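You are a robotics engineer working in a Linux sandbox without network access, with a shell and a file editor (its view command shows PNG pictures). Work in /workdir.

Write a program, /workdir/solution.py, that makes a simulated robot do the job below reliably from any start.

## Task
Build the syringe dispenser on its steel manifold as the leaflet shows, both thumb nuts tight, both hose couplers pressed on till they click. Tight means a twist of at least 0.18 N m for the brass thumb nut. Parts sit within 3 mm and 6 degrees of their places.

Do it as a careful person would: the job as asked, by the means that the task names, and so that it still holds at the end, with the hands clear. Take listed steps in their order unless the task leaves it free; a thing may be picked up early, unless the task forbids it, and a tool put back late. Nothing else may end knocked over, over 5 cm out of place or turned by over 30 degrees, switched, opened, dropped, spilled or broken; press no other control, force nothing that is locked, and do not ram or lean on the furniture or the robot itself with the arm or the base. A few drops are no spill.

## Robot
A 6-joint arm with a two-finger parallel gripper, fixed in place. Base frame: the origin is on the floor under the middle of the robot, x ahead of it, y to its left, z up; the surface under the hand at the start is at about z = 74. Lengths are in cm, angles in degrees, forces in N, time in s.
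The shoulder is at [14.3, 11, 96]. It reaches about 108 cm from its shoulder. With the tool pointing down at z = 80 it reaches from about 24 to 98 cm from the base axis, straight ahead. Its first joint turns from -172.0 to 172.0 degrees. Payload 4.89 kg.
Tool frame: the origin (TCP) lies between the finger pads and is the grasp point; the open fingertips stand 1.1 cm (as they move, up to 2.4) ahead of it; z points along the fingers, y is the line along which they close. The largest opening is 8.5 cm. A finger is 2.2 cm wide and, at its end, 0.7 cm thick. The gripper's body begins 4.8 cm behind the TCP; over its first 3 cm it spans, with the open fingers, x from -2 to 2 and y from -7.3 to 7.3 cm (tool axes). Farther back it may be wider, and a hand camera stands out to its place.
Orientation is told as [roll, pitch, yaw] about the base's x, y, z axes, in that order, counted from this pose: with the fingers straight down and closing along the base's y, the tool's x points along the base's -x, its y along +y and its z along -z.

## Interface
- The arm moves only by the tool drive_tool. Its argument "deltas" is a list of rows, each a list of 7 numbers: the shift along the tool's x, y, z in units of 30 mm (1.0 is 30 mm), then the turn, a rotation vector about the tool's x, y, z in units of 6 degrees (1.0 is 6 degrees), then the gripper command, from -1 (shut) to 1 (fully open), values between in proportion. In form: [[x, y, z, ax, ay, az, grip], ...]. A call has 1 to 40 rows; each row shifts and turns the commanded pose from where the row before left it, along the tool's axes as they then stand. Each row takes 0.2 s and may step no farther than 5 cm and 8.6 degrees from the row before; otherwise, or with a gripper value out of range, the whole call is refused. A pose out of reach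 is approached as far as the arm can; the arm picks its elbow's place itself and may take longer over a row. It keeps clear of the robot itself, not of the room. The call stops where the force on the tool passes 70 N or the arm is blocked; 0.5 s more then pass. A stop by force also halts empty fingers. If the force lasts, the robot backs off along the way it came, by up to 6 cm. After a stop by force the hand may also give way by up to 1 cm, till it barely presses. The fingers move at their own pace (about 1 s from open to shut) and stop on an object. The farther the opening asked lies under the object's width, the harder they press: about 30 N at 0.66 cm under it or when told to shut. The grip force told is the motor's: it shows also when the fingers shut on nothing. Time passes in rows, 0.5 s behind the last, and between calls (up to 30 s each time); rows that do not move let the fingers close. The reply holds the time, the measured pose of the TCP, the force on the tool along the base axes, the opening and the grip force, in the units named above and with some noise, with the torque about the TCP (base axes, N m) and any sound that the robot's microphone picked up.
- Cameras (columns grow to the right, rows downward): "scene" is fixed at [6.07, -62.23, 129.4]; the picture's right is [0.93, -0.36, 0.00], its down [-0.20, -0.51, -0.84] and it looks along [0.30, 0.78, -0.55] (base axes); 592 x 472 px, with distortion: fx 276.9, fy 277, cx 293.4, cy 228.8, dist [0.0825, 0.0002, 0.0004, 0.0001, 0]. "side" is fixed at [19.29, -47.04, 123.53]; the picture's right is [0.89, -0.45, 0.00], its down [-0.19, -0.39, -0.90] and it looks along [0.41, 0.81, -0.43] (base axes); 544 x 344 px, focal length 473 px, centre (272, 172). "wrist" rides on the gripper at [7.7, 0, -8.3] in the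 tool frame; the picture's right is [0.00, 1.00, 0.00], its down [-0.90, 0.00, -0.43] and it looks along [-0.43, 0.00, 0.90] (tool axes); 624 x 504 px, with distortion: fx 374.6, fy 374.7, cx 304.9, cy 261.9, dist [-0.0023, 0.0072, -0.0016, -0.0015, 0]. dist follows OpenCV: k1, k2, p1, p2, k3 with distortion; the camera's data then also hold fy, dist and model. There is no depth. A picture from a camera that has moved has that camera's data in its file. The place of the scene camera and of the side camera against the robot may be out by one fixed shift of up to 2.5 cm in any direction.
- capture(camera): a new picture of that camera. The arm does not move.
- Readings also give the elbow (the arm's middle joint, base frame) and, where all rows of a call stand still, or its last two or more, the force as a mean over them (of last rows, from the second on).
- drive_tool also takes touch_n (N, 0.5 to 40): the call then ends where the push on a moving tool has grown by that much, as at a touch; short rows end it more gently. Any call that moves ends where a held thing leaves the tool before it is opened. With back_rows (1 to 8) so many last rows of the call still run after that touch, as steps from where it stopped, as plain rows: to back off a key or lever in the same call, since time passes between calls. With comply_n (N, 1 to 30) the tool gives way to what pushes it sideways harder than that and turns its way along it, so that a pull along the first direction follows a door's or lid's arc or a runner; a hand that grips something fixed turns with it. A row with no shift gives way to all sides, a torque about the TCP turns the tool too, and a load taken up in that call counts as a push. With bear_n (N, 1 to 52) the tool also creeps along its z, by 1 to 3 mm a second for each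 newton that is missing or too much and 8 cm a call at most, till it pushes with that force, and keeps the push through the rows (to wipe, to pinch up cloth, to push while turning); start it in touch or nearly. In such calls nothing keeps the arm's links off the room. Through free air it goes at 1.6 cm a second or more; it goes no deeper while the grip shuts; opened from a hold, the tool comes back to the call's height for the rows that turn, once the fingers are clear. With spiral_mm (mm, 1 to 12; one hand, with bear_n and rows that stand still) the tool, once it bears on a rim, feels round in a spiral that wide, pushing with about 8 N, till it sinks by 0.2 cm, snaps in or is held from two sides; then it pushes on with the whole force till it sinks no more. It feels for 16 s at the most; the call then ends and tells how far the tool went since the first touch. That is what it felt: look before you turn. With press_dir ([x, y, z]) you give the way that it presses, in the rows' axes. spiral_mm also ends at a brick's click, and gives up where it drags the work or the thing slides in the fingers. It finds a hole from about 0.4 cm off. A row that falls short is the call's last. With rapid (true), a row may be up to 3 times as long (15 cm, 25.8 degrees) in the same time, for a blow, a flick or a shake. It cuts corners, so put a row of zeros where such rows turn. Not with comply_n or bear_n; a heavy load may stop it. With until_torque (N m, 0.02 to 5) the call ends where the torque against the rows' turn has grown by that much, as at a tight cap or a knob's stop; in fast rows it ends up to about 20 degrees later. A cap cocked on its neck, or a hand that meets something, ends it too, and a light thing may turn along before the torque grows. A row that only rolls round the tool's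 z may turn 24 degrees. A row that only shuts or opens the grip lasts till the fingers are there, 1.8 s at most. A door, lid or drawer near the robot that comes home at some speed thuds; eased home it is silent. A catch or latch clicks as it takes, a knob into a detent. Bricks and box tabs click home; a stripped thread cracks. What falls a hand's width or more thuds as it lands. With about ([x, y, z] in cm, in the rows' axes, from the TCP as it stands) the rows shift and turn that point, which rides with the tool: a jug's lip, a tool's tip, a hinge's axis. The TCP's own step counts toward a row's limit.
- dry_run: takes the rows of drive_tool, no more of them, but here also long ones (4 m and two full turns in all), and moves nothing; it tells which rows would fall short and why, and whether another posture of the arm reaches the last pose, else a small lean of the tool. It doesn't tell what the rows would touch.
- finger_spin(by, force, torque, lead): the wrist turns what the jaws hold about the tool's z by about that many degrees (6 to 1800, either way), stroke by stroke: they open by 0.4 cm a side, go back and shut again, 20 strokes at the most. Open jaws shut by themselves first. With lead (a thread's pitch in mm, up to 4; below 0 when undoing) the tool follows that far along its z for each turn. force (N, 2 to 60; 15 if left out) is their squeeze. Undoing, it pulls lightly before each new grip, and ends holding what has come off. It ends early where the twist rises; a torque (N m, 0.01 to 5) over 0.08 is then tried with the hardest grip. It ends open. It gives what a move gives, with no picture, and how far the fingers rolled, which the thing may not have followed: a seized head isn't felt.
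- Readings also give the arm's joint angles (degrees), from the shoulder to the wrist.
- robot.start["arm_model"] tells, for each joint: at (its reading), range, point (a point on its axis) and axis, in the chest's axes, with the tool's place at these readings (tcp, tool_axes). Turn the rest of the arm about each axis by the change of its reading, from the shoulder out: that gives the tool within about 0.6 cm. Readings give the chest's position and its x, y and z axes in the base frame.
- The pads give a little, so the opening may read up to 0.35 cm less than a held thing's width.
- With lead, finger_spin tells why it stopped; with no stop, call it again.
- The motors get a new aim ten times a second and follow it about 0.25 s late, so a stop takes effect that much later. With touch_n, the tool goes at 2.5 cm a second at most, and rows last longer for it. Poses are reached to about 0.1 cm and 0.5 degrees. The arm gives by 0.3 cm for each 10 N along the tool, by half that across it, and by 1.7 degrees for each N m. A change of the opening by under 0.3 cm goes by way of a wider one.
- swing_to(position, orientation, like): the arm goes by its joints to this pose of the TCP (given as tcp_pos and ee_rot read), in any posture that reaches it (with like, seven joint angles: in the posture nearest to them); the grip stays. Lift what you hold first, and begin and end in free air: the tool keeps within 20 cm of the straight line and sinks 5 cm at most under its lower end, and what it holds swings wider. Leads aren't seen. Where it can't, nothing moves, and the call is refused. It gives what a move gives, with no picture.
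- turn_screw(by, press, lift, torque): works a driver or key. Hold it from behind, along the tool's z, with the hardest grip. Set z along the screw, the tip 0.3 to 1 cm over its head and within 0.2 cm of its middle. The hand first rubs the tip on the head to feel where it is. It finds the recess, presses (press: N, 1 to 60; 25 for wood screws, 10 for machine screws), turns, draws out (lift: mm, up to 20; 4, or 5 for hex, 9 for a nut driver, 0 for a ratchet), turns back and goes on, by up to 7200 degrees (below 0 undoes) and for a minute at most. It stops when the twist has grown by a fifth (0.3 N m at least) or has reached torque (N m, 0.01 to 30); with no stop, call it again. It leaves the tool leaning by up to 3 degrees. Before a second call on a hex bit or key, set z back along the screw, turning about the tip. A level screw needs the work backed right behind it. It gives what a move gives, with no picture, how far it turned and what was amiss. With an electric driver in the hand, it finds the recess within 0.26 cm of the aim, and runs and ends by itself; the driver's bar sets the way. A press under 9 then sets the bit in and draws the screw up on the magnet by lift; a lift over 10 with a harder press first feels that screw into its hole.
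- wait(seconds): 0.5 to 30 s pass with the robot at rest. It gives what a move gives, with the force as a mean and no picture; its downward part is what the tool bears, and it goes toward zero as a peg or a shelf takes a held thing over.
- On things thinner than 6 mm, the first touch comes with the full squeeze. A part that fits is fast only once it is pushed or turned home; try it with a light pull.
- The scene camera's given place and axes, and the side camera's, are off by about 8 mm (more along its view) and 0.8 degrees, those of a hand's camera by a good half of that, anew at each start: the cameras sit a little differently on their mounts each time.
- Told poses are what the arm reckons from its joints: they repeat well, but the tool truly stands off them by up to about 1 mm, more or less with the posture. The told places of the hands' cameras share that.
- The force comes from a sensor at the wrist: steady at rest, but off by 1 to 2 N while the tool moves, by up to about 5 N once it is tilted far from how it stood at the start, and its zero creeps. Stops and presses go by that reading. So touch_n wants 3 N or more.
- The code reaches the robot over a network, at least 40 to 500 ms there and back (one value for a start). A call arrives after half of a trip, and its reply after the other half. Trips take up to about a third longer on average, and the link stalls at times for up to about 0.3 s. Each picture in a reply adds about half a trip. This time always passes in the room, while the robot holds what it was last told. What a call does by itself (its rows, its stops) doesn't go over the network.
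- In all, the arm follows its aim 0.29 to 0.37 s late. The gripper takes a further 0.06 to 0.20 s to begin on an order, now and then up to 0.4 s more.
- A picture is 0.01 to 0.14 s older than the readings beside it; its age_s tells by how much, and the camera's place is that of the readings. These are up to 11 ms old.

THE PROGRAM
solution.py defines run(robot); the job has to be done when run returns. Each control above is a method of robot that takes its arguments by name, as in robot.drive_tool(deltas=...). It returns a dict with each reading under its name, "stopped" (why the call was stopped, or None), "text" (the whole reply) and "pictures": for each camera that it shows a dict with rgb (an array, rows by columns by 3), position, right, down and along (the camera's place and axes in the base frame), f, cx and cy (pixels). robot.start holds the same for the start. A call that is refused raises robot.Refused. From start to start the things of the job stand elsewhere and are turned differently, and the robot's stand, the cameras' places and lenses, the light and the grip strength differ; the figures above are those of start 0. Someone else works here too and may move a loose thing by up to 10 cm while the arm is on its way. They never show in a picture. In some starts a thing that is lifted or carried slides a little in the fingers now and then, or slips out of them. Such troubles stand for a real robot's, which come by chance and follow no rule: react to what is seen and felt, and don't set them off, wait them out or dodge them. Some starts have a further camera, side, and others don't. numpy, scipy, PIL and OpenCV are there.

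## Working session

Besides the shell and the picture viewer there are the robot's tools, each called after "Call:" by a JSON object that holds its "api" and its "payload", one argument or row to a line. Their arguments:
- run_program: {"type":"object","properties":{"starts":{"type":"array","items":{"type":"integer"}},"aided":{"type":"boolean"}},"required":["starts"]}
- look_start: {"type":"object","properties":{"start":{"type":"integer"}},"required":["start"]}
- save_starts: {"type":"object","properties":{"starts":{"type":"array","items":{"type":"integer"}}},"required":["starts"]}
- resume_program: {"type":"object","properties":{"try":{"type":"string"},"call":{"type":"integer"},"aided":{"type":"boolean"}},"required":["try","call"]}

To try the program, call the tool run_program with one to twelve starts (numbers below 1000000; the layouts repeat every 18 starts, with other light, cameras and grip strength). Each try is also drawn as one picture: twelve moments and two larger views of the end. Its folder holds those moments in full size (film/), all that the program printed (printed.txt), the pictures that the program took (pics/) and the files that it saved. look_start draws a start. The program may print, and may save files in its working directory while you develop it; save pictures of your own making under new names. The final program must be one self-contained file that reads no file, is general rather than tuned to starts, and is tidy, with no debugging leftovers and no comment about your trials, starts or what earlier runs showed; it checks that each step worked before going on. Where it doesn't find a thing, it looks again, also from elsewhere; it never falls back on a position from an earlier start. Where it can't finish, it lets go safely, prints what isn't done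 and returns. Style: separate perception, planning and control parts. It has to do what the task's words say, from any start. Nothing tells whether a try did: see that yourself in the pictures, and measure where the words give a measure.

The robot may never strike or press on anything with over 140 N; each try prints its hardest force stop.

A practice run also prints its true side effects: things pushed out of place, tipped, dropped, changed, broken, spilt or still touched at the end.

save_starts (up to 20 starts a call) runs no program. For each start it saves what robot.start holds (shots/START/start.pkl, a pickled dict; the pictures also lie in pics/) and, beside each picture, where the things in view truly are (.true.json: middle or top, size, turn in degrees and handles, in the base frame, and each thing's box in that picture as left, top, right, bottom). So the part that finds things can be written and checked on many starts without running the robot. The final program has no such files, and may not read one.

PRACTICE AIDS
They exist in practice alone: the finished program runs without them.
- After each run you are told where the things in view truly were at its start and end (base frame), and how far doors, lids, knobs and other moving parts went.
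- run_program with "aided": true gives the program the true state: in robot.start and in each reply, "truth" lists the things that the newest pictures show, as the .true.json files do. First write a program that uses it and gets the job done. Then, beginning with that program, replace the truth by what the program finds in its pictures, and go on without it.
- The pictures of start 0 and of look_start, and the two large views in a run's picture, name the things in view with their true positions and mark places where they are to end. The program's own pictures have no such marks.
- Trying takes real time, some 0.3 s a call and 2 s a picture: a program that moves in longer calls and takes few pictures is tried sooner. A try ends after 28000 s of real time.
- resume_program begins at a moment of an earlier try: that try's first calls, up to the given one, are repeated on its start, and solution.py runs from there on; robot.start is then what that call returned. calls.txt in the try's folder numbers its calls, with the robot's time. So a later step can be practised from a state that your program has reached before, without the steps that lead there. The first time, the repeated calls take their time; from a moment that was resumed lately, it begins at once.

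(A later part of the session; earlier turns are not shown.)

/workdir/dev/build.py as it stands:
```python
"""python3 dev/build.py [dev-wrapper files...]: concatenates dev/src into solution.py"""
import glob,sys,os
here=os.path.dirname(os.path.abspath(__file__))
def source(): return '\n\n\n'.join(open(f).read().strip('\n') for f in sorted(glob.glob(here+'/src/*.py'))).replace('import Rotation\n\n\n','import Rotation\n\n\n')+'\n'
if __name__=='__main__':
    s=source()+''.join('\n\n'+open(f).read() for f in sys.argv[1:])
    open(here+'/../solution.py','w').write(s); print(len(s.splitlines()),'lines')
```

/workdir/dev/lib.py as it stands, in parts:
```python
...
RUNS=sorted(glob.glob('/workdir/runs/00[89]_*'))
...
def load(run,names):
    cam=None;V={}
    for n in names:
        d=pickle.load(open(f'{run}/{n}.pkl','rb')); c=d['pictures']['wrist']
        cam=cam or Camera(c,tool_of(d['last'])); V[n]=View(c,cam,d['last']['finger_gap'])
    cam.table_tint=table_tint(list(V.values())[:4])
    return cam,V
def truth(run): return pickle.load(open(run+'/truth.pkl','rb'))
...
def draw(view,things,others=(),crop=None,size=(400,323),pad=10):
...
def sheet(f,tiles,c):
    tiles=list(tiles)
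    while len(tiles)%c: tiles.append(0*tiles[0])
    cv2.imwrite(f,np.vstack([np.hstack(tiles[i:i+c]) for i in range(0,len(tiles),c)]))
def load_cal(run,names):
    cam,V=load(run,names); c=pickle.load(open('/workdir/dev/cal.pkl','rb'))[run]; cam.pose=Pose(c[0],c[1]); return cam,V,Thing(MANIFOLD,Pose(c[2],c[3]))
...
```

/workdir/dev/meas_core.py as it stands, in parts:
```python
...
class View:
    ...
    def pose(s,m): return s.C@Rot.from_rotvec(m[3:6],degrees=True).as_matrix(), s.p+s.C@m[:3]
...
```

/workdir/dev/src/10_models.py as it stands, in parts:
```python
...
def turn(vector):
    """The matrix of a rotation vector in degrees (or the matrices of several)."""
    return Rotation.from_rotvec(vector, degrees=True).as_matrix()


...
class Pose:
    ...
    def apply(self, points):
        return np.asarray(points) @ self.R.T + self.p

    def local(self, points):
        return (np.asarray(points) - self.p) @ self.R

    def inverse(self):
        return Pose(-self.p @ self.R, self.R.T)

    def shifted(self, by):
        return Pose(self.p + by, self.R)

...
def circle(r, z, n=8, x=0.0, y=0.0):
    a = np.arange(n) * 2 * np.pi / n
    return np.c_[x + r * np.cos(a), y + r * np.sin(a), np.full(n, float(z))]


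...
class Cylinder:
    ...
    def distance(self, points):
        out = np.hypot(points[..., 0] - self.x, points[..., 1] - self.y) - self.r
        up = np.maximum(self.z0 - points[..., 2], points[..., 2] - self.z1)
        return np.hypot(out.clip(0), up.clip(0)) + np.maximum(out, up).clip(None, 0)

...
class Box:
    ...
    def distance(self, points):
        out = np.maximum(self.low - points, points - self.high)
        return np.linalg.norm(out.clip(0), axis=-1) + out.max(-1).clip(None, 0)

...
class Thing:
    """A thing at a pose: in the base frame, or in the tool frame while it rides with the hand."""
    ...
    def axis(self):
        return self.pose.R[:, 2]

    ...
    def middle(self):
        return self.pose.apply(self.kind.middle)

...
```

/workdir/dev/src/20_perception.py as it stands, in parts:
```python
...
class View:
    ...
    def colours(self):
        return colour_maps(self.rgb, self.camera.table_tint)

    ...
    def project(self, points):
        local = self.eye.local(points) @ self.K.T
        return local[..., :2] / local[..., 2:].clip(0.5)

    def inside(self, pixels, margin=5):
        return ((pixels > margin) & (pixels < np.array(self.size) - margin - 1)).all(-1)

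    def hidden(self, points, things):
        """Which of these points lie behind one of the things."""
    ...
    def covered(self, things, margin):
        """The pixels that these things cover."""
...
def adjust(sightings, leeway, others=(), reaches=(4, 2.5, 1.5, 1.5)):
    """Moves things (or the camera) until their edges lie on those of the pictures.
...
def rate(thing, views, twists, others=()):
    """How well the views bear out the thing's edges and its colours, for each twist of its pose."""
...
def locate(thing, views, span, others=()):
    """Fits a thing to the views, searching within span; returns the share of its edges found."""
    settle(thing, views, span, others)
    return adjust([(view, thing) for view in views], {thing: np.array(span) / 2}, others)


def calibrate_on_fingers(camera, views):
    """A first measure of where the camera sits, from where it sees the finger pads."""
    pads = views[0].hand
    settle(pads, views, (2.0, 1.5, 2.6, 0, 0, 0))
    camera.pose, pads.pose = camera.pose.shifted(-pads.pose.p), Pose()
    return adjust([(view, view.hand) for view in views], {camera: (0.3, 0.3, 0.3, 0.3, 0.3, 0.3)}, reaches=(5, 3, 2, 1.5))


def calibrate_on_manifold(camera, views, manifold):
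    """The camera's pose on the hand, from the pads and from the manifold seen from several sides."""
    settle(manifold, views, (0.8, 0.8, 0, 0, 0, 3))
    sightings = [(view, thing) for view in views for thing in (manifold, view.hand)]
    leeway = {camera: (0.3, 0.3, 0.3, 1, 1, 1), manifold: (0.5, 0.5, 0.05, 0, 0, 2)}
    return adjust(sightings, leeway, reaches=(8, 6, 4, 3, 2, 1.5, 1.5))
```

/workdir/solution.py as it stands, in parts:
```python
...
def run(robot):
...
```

View /tmp/a.png

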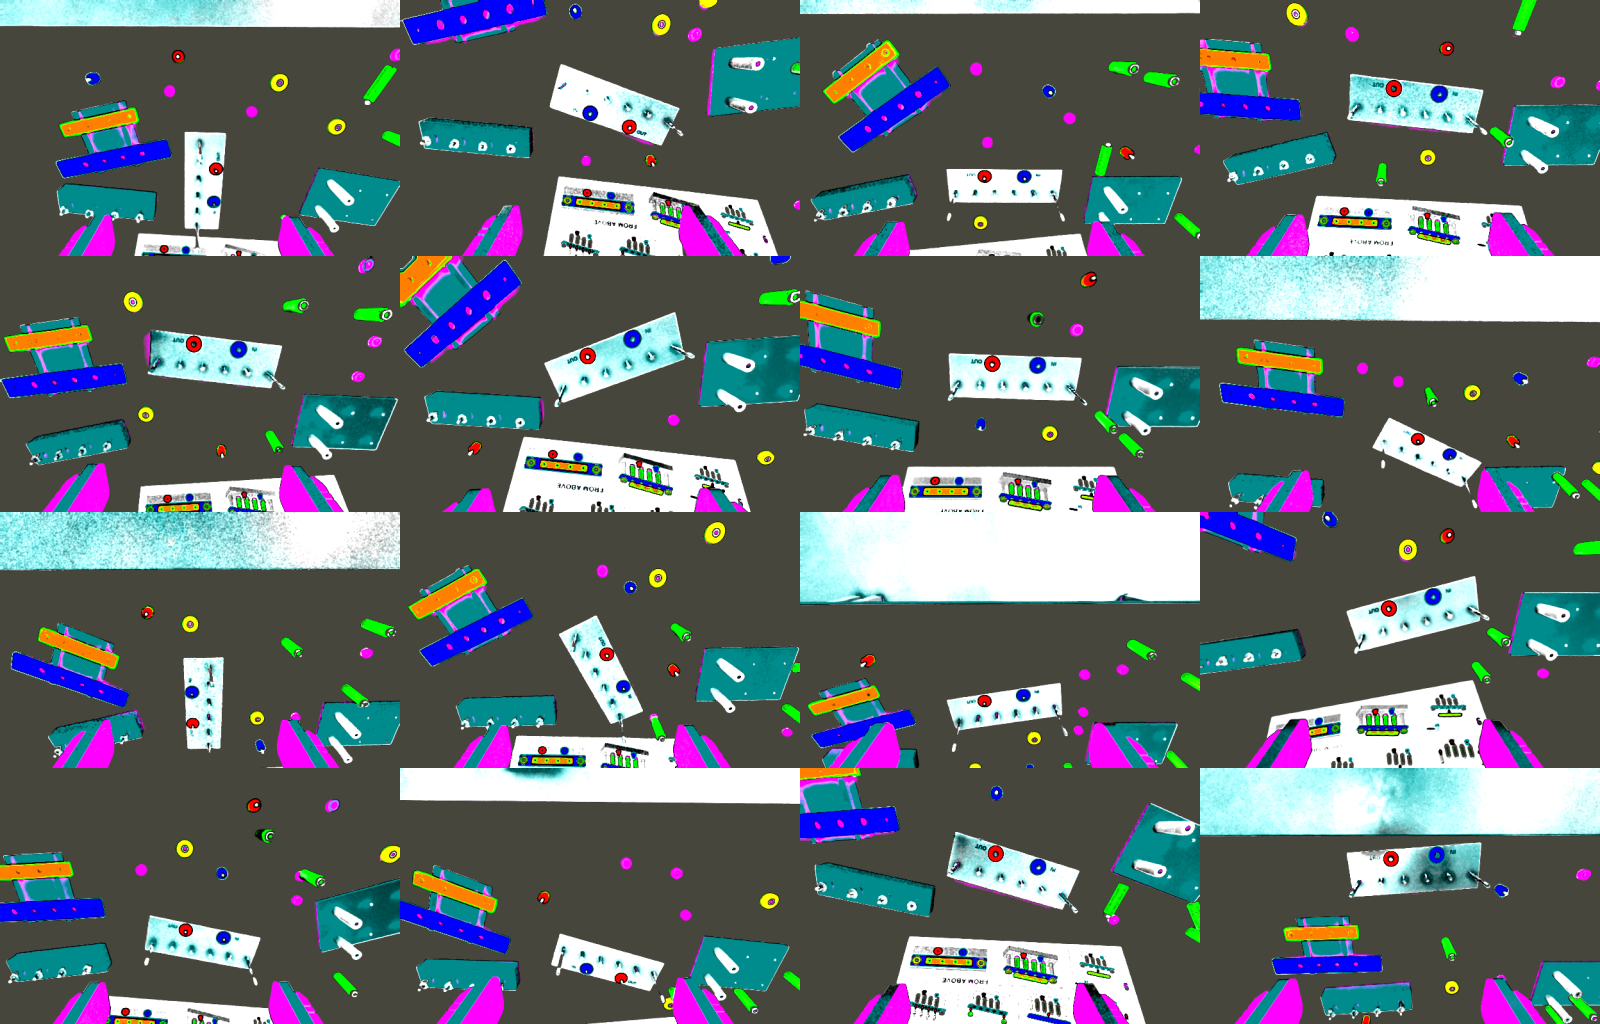

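```bash
cd /workdir/dev; cat > src/25_survey.py <<'E'
def standing(height=0.0, headings=(0,)):
    """Upright poses over the origin."""
    return [Pose((0, 0, height), turn(Z * heading)) for heading in headings]


def lying(kind):
    """Poses of a round part on its side, with its middle over the origin."""
    turns = [turn(Z * heading) @ turn(Y * 90) for heading in range(0, 360, 10)]
    return [Pose(Z * kind.size[0] / 2 - R @ kind.middle, R) for R in turns]


class Evidence:
    """The colours of several views, averaged on level planes over the table.

    Only on the plane that a thing is really in do all views agree on its colour.
    """
    CELL = 0.3

    def __init__(self, views, low, high, screens=()):
        self.low = np.array(low, float)
        self.shape = tuple(((np.array(high) - self.low) / self.CELL).astype(int))
        self.views, self.layers = views, {}
        self.free = [(~view.covered([*view.riders, *screens], 3)).astype(np.uint8) for view in views]

    def layer(self, colour, height):
        """Indexed by x, then y. The colour 'seen' counts the views that show each cell."""
        key = colour, round(2 * height) / 2
        if key not in self.layers:
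            total = np.zeros(self.shape, np.float32)
            for view, free in zip(self.views, self.free):
                eye, corner = view.eye, (*self.low, TABLE + key[1])
                plane = view.K @ np.c_[self.CELL * eye.R[1], self.CELL * eye.R[0], eye.local(corner)]
                image = free if colour == "seen" else view.colours[colour] * free
                total += cv2.warpPerspective(image, plane, self.shape[::-1], flags=cv2.INTER_LINEAR | cv2.WARP_INVERSE_MAP)
            self.layers[key] = total if colour == "seen" else total / 255 / (self.layer("seen", height) + 0.2)
        return self.layers[key]

    def score(self, kind, attitude):
        """How well the kind's probes fit with it in that attitude over each cell."""
        total = np.zeros(self.shape, np.float32)
        for colour, weight, points in kind.probes:
            for point in attitude.apply(points):
                shift = np.round(point[:2] / self.CELL).astype(int)
                here = tuple(slice(max(0, -s), max(0, n - max(0, s))) for s, n in zip(shift, self.shape))
                there = tuple(slice(max(0, s), max(0, n - max(0, -s))) for s, n in zip(shift, self.shape))
                total[here] += weight / len(points) * self.layer(colour, max(0.0, point[2]))[there]
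        return total

    def candidates(self, kind, attitudes, count, least=0.3):
        """The places and attitudes that fit best."""
        best, which = np.full(self.shape, -9, np.float32), np.zeros(self.shape, int)
        for index, attitude in enumerate(attitudes):
            score = self.score(kind, attitude)
            which[score > best] = index
            best = np.maximum(best, score)
        found = []
        while len(found) < count and best.max() > least:
            cell = np.unravel_index(best.argmax(), self.shape)
            found.append(Thing(kind, attitudes[which[cell]].shifted((*(self.low + self.CELL * np.array(cell)), TABLE))))
            cv2.circle(best, (int(cell[1]), int(cell[0])), int(0.8 * kind.size[:2].min() / self.CELL) + 2, -9, -1)
        return found

    def table_outline(self):
        """The corners of the bare table top."""
        bare = cv2.morphologyEx((self.layer("bare", 0) > 0.6).astype(np.uint8), cv2.MORPH_OPEN, np.ones((7, 7)))
        patch = max(cv2.findContours(bare, cv2.RETR_EXTERNAL, cv2.CHAIN_APPROX_SIMPLE)[0], key=cv2.contourArea)
        return (self.low + self.CELL * cv2.convexHull(patch)[:, 0, ::-1]).astype(np.float32)


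def best_views(thing, views, others, count=5):
    """The views that show the most of a thing, and show it largest."""
    def worth(view):
        points = 0.8 * thing.pose.apply(thing.kind.hull) + 0.2 * thing.middle
        points = points[::1 + len(points) // 24]
        seen = view.inside(view.project(points)) & ~view.hidden(points, [*view.riders, *others])
        return seen.mean() ** 2 / np.linalg.norm(view.eye.p - thing.middle)
    return sorted(views, key=worth, reverse=True)[:count]


def merit(thing, views, others=()):
    """How well the views bear out a thing where it is taken to be: about 1.5 at best."""
    return float(sum(rate(thing, views, np.zeros((1, 6)), others))[0])


def is_upright(thing):
    return thing.axis[2] > 0.9


def span_of(thing, shift, rise, swing):
    """The six pose values within which to search for a thing that rests on something."""
    if not thing.kind.round:
        return np.array([shift, shift, rise, 0, 0, swing])
    if is_upright(thing):
        return np.array([shift, shift, rise, 0, 0, 0])
    return np.array([shift, shift, 0, 0, 0, 2 * swing])


class Scene:
    """What is known to be on the table."""
    LOOSE = {PLATE: 1, BAR: 1, SLEEVE: 2, BARREL: 4, NUT: 2, COUPLERS["blue"]: 1, COUPLERS["red"]: 1, RING: 4, PLUNGER: 4}
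    CONVINCING = 0.85

    def __init__(self):
        self.table = None
        self.fixtures = {}
        self.loose = []
        self.built = []

    @property
    def manifold(self):
        return self.fixtures.get(MANIFOLD)

    def things(self, but=()):
        return [thing for thing in (*self.fixtures.values(), *self.loose, *self.built) if thing not in but]

    def inland(self, point):
        """How far a point lies inside the table's edge."""
        return cv2.pointPolygonTest(self.table, (float(point[0]), float(point[1])), True)

    def support(self, point):
        """The height of the table, or of the fixture's flat top, at a point."""
        heights = [TABLE]
        for kind, fixture in self.fixtures.items():
            block = kind.solids[0]
            if kind is not LEAFLET and (abs(fixture.pose.local(point)[:2]) < block.high[:2]).all():
                heights.append(TABLE + block.high[2])
        return max(heights)

    def move_manifold(self, pose):
        """Takes a new pose for the manifold, with all that is built on it."""
        change = pose @ self.manifold.pose.inverse()
        for thing in (self.manifold, *self.built):
            thing.pose = change @ thing.pose

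    def rank(self, candidates, views, rise, but=()):
        """Fits each candidate to its best views; returns those on the table, best first, with their merits."""
        ranked, others = [], self.things(but)
        for thing in candidates:
            if self.inland(thing.middle) > -1.0:
                shown = best_views(thing, views, others)
                locate(thing, shown, span_of(thing, 0.45, rise, 3), others)
                if not is_upright(thing) and thing.kind.round:
                    adjust([(view, thing) for view in shown], {thing: (0.2, 0.2, 0.3, 6, 6, 3)}, others, (5, 4, 3, 2, 1.5))
                ranked.append((merit(thing, shown, others), thing))
        return sorted(ranked, key=lambda pair: -pair[0])

    def clashes(self, thing, but=()):
        """Whether a thing would take the room of one that is known."""
        core = thing.pose.apply(thing.kind.middle + 0.35 * (thing.kind.hull - thing.kind.middle))
        return any((other.distance(core) < 0).mean() > 0.3 for other in self.things(but))

    def find_fixture(self, kind, attitudes, evidence, views):
        old = self.fixtures.get(kind)
        guesses = evidence.candidates(kind, attitudes, 2) + ([Thing(kind, old.pose)] if old else [])
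        for worth, thing in self.rank(guesses, views, 0.0, [old]):
            if worth > 0.7 and not self.clashes(thing, [old, *self.built]):
                if old and kind is MANIFOLD:
                    self.move_manifold(thing.pose)
                else:
                    self.fixtures[kind] = thing
                return True
        return False

    def get_bearings(self, views, low, high):
        """Finds the table, the leaflet and the manifold."""
        evidence = Evidence(views, low, high)
        self.table = evidence.table_outline()
        leans = [Pose(0.3 * Z, turn(Z * heading) @ turn(-X * LEAFLET_LEAN)) for heading in range(-180, 1, 2)]
        self.find_fixture(LEAFLET, leans, evidence, views)
        evidence = Evidence(views, low, high, self.screens())
        return self.find_fixture(MANIFOLD, standing(0, range(0, 360, 4)), evidence, views)

    def screens(self):
        return [self.fixtures[LEAFLET]] if LEAFLET in self.fixtures else []

    def survey(self, views):
        """Finds the fixtures anew, and all the parts that are not built in."""
        self.loose = []
        low, high = self.table.min(0) - 3, self.table.max(0) + 3
        self.get_bearings(views, low, high)
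        evidence = Evidence(views, low, high, self.screens())
        for kind in (RACK, BOARD, REST):
            self.find_fixture(kind, standing(0, range(0, 180, 4)), evidence, views)
        for kind, total in self.LOOSE.items():
            wanted = total - sum(thing.kind is kind for thing in self.built)
            for guesses in (self.usual_guesses, self.fallen_guesses):
                if self.count(kind) < wanted:
                    self.admit(self.rank(guesses(kind, evidence), views, 0.7), wanted)

    def count(self, kind):
        return sum(thing.kind is kind for thing in self.loose)

    def usual_guesses(self, kind, evidence):
        if kind is PLUNGER:
            holes = [self.fixtures[RACK].pose.apply((x, 0, 0.5)) for x in RACK_HOLES] if RACK in self.fixtures else []
            return [Thing(kind, Pose(hole)) for hole in holes]
        if not kind.round:
            return evidence.candidates(kind, standing(1.6, range(0, 180, 4)), 1)
        attitudes = standing(0.0) + standing(1.2) + (lying(kind) if kind is BARREL else [])
        return evidence.candidates(kind, attitudes, self.LOOSE[kind] + 4)

    def fallen_guesses(self, kind, evidence):
        attitudes = lying(kind) + standing(DECK) if kind.round else standing(0.0, range(0, 180, 4))
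        return evidence.candidates(kind, attitudes, self.LOOSE[kind] + 3)

    def admit(self, ranked, wanted):
        """Takes the convincing ones into the scene. A barrel that stands 1 cm high stands on a ring."""
        for worth, thing in ranked:
            racked = thing.kind is PLUNGER and is_upright(thing)
            if self.count(thing.kind) >= wanted or worth < (0.4 if racked else self.CONVINCING):
                continue
            if not racked and self.clashes(thing):
                continue
            self.loose.append(thing)
            floor = self.support(thing.pose.p)
            if thing.kind is BARREL and is_upright(thing) and 0.6 < thing.pose.p[2] - floor < 1.5:
                self.loose.append(Thing(RING, Pose((*thing.pose.p[:2], floor))))
E
cat > t_sur.py <<'E'
from lib import *
import multiprocessing as mp
names='o0 o1 o2 o3 c0 c1 c2 c3 s0 s1 s2 s3 s4 s5 s6 s7'.split()
def one(run):
    out=[];t0=time.time()
    cam,V=load(run,names); O=[V[f'o{i}'] for i in range(4)]
    calibrate_on_fingers(cam,O)
    sc=Scene(); log={}
    rank=sc.rank
    def spy(c,*a,**k):
        r=rank(c,*a,**k)
        if r: log.setdefault(r[0][1].kind.name,[]).append(r)
        return r
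    sc.rank=spy
    ok=sc.get_bearings(O,(20,-90),(115,100))
    if not ok: return run+' NO MANIFOLD '+str(log),np.zeros((323,400,3),'u1')
    calibrate_on_manifold(cam,[V[f'c{i}'] for i in range(4)],sc.manifold)
    t1=time.time(); sc.survey([V[n] for n in names if n[0]!='c' or n=='c0'])
    s=run[-5:]+' %.0f+%.0fs '%(t1-t0,time.time()-t1)
    for k,rs in log.items():
        s+=' '+k.split()[-1][:4]+':'+'/'.join(','.join(('%d' if t in sc.things() else '(%d)')%(w*100) for w,t in r if w>.5 or t in sc.things()) for r in rs)
    err=[]
    for t in truth(run):
        c=np.array(t['centre']); n=t['name'].split()[-1]
        cand=[x for x in sc.things() if x.kind.name.split()[-1]==n]
        d=min([(np.linalg.norm(x.middle-c),i) for i,x in enumerate(cand)]+[(99,0)])
        if d[0]>.35: err.append(f"{n}@{c} {cand[d[1]].middle-c if cand else ''} tilt{t['tilt']}")
    miss=[k.name for k,n in sc.LOOSE.items() if sc.count(k)!=n]
    s+=f'\n    ERR {err} MISSING {miss}' if err or miss else ''
    pickle.dump([(t.kind.name,t.pose.p,t.pose.R) for t in sc.things()]+[('table',sc.table,0)],open(f'/tmp/scene_{run[-3:].strip("rt")}.pkl','wb'))
    return s,draw(V['s6'],sc.things(),sc.things())
if __name__=='__main__':
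    runs=[r for r in RUNS if len(sys.argv)<2 or any(r.endswith('start'+a) for a in sys.argv[1:])]
    R=mp.Pool(2).map(one,runs)
    for s,_ in R: print(s)
    sheet('/tmp/a.png',[r[1] for r in R],4)
E
time python3 t_sur.py
```

```text
tart0 3+6s  leaf:(178),(178)/177,(177),(177) mani:161,(81)/(165),(165),(75) rack:137,(69) boar:165,(50) rest:149 plat:191 bar:195 slee:153,147 barr:146,145,144,135,(91),(88),(77) nut:191,190 coup:169,(81),(67),(66),(56) coup:170,(75) ring:180,178,175,175,(97),(90),(89),(82) plun:95,86,85,80
    ERR ['plunger@[75.2  8.9 77.8] [-0.45  0.26  0.8 ] tilt0', 'plunger@[74.6  4.4 77.8] [ 0.25 -0.12  0.39] tilt0', 'barrel@[52.2 49.5 74.9] [-0.51  0.25 -0.12] tilt90'] MISSING []
tart1 3+6s  leaf:(177),(177)/174,(174),(174) mani:168/(168),(167),(71) rack:156,(60) boar:155 rest:156 plat:195 bar:181 slee:157,141,(83) barr:147,144,138,135,(102),(90),(88),(86) nut:194,193 coup:172,(89),(67),(64) coup:174,(85) ring:182,181,176,171,(102),(100),(99),(78) plun:78,77,76,76
    ERR ['plunger@[ 65.2 -61.1  77.8] [ 0.35 -0.08 -0.2 ] tilt0'] MISSING []
tart2 3+6s  leaf:(182),(182)/178,(178),(178) mani:161,(80)/(165),(165),(72) rack:141,(71) boar:166 rest:143 plat:193 bar:195 slee:149,131,(60) barr:150,137,(135),131,129,(114),(78),(73) nut:191,183,(117) coup:171,(86),(60),(57) coup:177,(91) ring:178,177,177,177,(103),(94),(89),(67) plun:76,69,68,65
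    ERR ['barrel@[66.3 38.7 74.9] [ 0.58 -0.08 -0.07] tilt90'] MISSING []
tart5 3+6s  leaf:(181),(181)/177,(177),(177) mani:166,(80)/(168),(168),(73) rack:142,(58) boar:160 rest:141,(126) plat:190 bar:193 slee:158,152,(102) barr:148,141,139,137,(104),(94),(74),(72) nut:190,187 coup:168,(84),(73),(64),(58) coup:166,(88) ring:175,174,172,172,(87),(85),(73),(63) plun:80,80,77,76
rt201 3+6s  leaf:(173)/178,(178),(177) mani:165,(80)/(165),(165),(71) rack:149,(63) boar:167 rest:143 plat:191 bar:195 slee:161,146,(106) barr:148,148,142,142,(136),(85),(67),(66) nut:192,186 coup:172,(91),(66),(65),(59) coup:174,(86) ring:181,180,177,170,(100),(92),(89),(83) plun:77,70,70,68
    ERR ['barrel@[50.4 43.1 77.2] [ -1.05 -11.64  -0.13] tilt0'] MISSING []
rt202 3+7s  leaf:(174),(174)/171,(169),(169) mani:165,(81)/(168),(167),(72) rack:(62),(62) boar:162,(83) rest:147 plat:192 bar:194 slee:155,149 barr:141,140,137,134,(55) nut:190,179,(104) coup:176,(71),(63),(59),(57) coup:172,(89) ring:179,179,179,178,(98),(94),(93),(71) plun:121,96,(81)
    ERR ['plunger@[78.3 -8.  77.8] [10.56 -1.84 -2.92] tilt0', 'plunger@[ 78.  -12.5  77.8] [10.86  2.66 -2.92] tilt0', 'plunger@[ 77.7 -17.1  77.8] [11.16  7.26 -2.92] tilt0', 'plunger@[ 77.4 -21.7  77.8] [11.46 11.86 -2.92] tilt0'] MISSING ['plunger']
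rt204 3+6s  leaf:(179),(178)/177,(177),(177) mani:168,(82)/(171),(171),(74) rack:147,(64) boar:173 rest:148 plat:194 bar:195 slee:156,154,(102) barr:152,152,151,132,(75),(75) nut:195,191,(81) coup:179,(88),(70),(69),(68) coup:172,(91) ring:184,183,182,180,(91),(90),(69),(67) plun:83,81,75,73
rt205 3+6s  leaf:(178),(178)/171,(171),(171) mani:159,(86)/(164),(163),(78) rack:110 boar:156,(65) rest:150 plat:192 bar:195 slee:150,(129),100,(79) barr:154,149,148,133,(127),(102),(72),(63) nut:190,182,(95) coup:170,(101),(90),(72),(70) coup:175,(74) ring:182,180,176,176,(94),(84),(81),(74) plun:72,64,61,56
    ERR ['barrel@[60.5 26.2 77.2] [ -6.09 -28.46  -2.39] tilt0', 'plunger@[82.8  2.1 77.8] [-0.43 -0.04  0.4 ] tilt0', 'plunger@[82.4 -2.5 77.8] [-0.64 -0.    0.57] tilt0', 'plunger@[82.  -7.  77.8] [-0.67  0.02  0.57] tilt0', 'plunger@[ 81.5 -11.6  77.8] [-0.49 -0.16  0.5 ] tilt0'] MISSING []
rt206 3+6s  leaf:(180)/176,(176),(176) mani:166,(90)/(167),(167),(83) rack:146 boar:167 rest:143 plat:193 bar:195 slee:152,149,(91),(51) barr:153,151,150,146,(83),(70),(67),(59) nut:190,176 coup:181,(85),(71),(64),(61) coup:170,(89) ring:184,183,183,180,(108),(103),(102),(78) plun:89,86,82,81
    ERR ['plunger@[81.2 -7.5 77.8] [ 0.59  0.18 -0.58] tilt0'] MISSING []
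rt207 3+6s  leaf:(175),(175)/179,(179),(179) mani:164,(92)/(165),(165),(77) rack:104,(66) boar:167,(69) rest:150 plat:192 bar:195 slee:155,141,(89),(66) barr:149,149,(148),148,129,(107),(82),(65) nut:193,193 coup:174,(91),(66),(61) coup:174,(84) ring:179,177,177,(99),(96),(94),(85),(56) plun:64,50,48,41
    ERR ['plunger@[84.5  0.6 77.8] [-0.84  0.12  0.88] tilt0', 'plunger@[84.7 -4.  77.8] [-1.    0.04  0.8 ] tilt0', 'plunger@[84.8 -8.6 77.8] [-1.04  0.2   0.46] tilt0', 'plunger@[ 85.  -13.2  77.8] [-1.21 -0.2  -0.54] tilt0'] MISSING []
rt208 3+6s  leaf:(178)/174,(174),(174) mani:165,(85)/(166),(165),(79) rack:142 boar:172 rest:146 plat:191 bar:194 slee:152,138,(96) barr:155,155,152,148,(100),(80),(50) nut:188,177,(155),(121) coup:175,(88),(68),(66),(65) coup:176 ring:184,183,183,181,(106),(98),(86),(80) plun:99,95,87,84
    ERR ['barrel@[60.5 44.6 77.2] [-0.05  0.05 -0.59] tilt0'] MISSING []
rt209 3+6s  leaf:(166)/168,(168),(168) mani:166,(86)/(168),(168),(73) rack:161 boar:169 rest:155 plat:194 bar:187 slee:153,152 barr:151,150,144,137,(117),(59),(53) nut:194,193 coup:171,(90),(68),(67),(62) coup:171,(89) ring:182,181,180,178,(85),(74),(57) plun:77,77,70,69
    ERR ['barrel@[50.7 33.2 77.2] [ 0.01  0.03 -0.53] tilt0', 'plunger@[ 66.6 -19.1  77.8] [ 0.52  0.01 -0.11] tilt0'] MISSING []
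rt210 3+6s  leaf:(181)/176,(175),(175) mani:161,(83)/(162),(160),(75) rack:132,(63) boar:160 rest:143 plat:(189)/(189),124,(122),(94) bar:192 slee:159,149 barr:146,141,134,127,(74),(59) nut:191,188 coup:171,(110),(86),(62),(54) coup:163,(88) ring:175,175,169,90,(82),(81),(80) plun:84,74,69,67
    ERR ['barrel@[60.  35.  78.1] [-0.04 -0.02 -0.55] tilt0', 'ring@[60.4 34.7 74.5] [ 4.36  0.17 -0.15] tilt0', 'plunger@[ 78.3 -17.3  77.8] [-0.22 -0.05  0.39] tilt0', 'plate@[ 66.4 -10.8  75.9] [-0.28  3.56 -0.22] tilt0'] MISSING []
rt211 3+7s  leaf:(175),(174)/176,(176),(176) mani:168,(77)/(167),(166),(69) rack:140,(81) boar:169 rest:144 plat:193 bar:195 slee:154,151,(92) barr:154,152,151,(145),145,(93),(76),(53) nut:192,173 coup:175,(87),(81),(70),(61) coup:174,(62) ring:181,180,178,173,(107),(78),(64) plun:87,85,81,79
rt212 3+6s  leaf:(183),(183)/181,(181),(181) mani:171,(97)/(172),(172),(70) rack:157,(62) boar:176,(99) rest:164 plat:195 bar:188 slee:152,148,(94) barr:153,150,138,123,(120),(105),(96),(78) nut:194,189 coup:180,(94),(72),(63),(53) coup:174,(94) ring:186,186,186,184,(101),(97),(97),(75) plun:86,85,79,76
    ERR ['barrel@[46.8 36.8 77.2] [-0.09 -0.01 -0.43] tilt0'] MISSING []
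rt214 3+6s  leaf:(180),(180)/179,(179),(179) mani:172,(96)/(174),(173),(72) rack:109,(65) boar:176,(85) rest:119,(54) plat:195 bar:195 slee:150,142,(86),(78) barr:156,155,151,(151),(147),141,(108),(102) nut:191,183,(102),(79) coup:182,(88),(79),(71),(66) coup:173,(92) ring:188,187,185,185,(119),(113),(106),(105) plun:73,64,55,55
    ERR ['plunger@[79.8 11.9 77.8] [-1.77 -0.17  0.05] tilt0', 'barrel@[80.5 48.9 78.3] [ 0.08  0.19 -0.79] tilt0', 'plunger@[80.2  7.3 77.8] [-1.07  0.34  0.34] tilt0', 'plunger@[80.6  2.7 77.8] [-1.86  0.18  0.72] tilt0', 'plunger@[81.  -1.9 77.8] [-1.96 -0.33 -0.  ] tilt0'] MISSING []
real	1m14.035s
user	2m21.427s
sys	0m0.790s
```

```bash
cd /workdir/dev; cat >> lib.py <<'E'
KINDS={k.name:k for k in [MANIFOLD,RACK,BOARD,REST,LEAFLET,*Scene.LOOSE]}
def saved_scene(tag): return [Thing(KINDS[n],Pose(p,R)) for n,p,R in pickle.load(open(f'/tmp/scene_{tag}.pkl','rb')) if n!='table']
def run_of(tag): return [r for r in RUNS if r.endswith(f'start{tag}')][0]
ALL='o0 o1 o2 o3 c0 c1 c2 c3 s0 s1 s2 s3 s4 s5 s6 s7'.split()
E
cat > /tmp/x.py <<'E'
import sys; sys.path.insert(0,'/workdir/dev')
from lib import *
tiles=[]
for tag,kind,near in (('207',RACK,None),('214',RACK,None),('208',RACK,None),('201',REST,None),('208',BARREL,(60.5,44.6)),('210',BARREL,(60,35)),('0',BARREL,(52.2,49.5))):
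    cam,V,m=load_cal(run_of(tag),ALL); T=saved_scene(tag)
    t=min([t for t in T if t.kind is kind],key=lambda t:np.linalg.norm(t.middle[:2]-(near or 0)))
    for v in best_views(t,list(V.values()),[o for o in T if o is not t],4):
        tiles.append(draw(v,[t]+([p for p in T if p.kind is PLUNGER] if kind is RACK else []),T,True,(400,210)))
sheet('/tmp/a.png',tiles,4)
E
python3 /tmp/x.py
```

```text
(no output)
```

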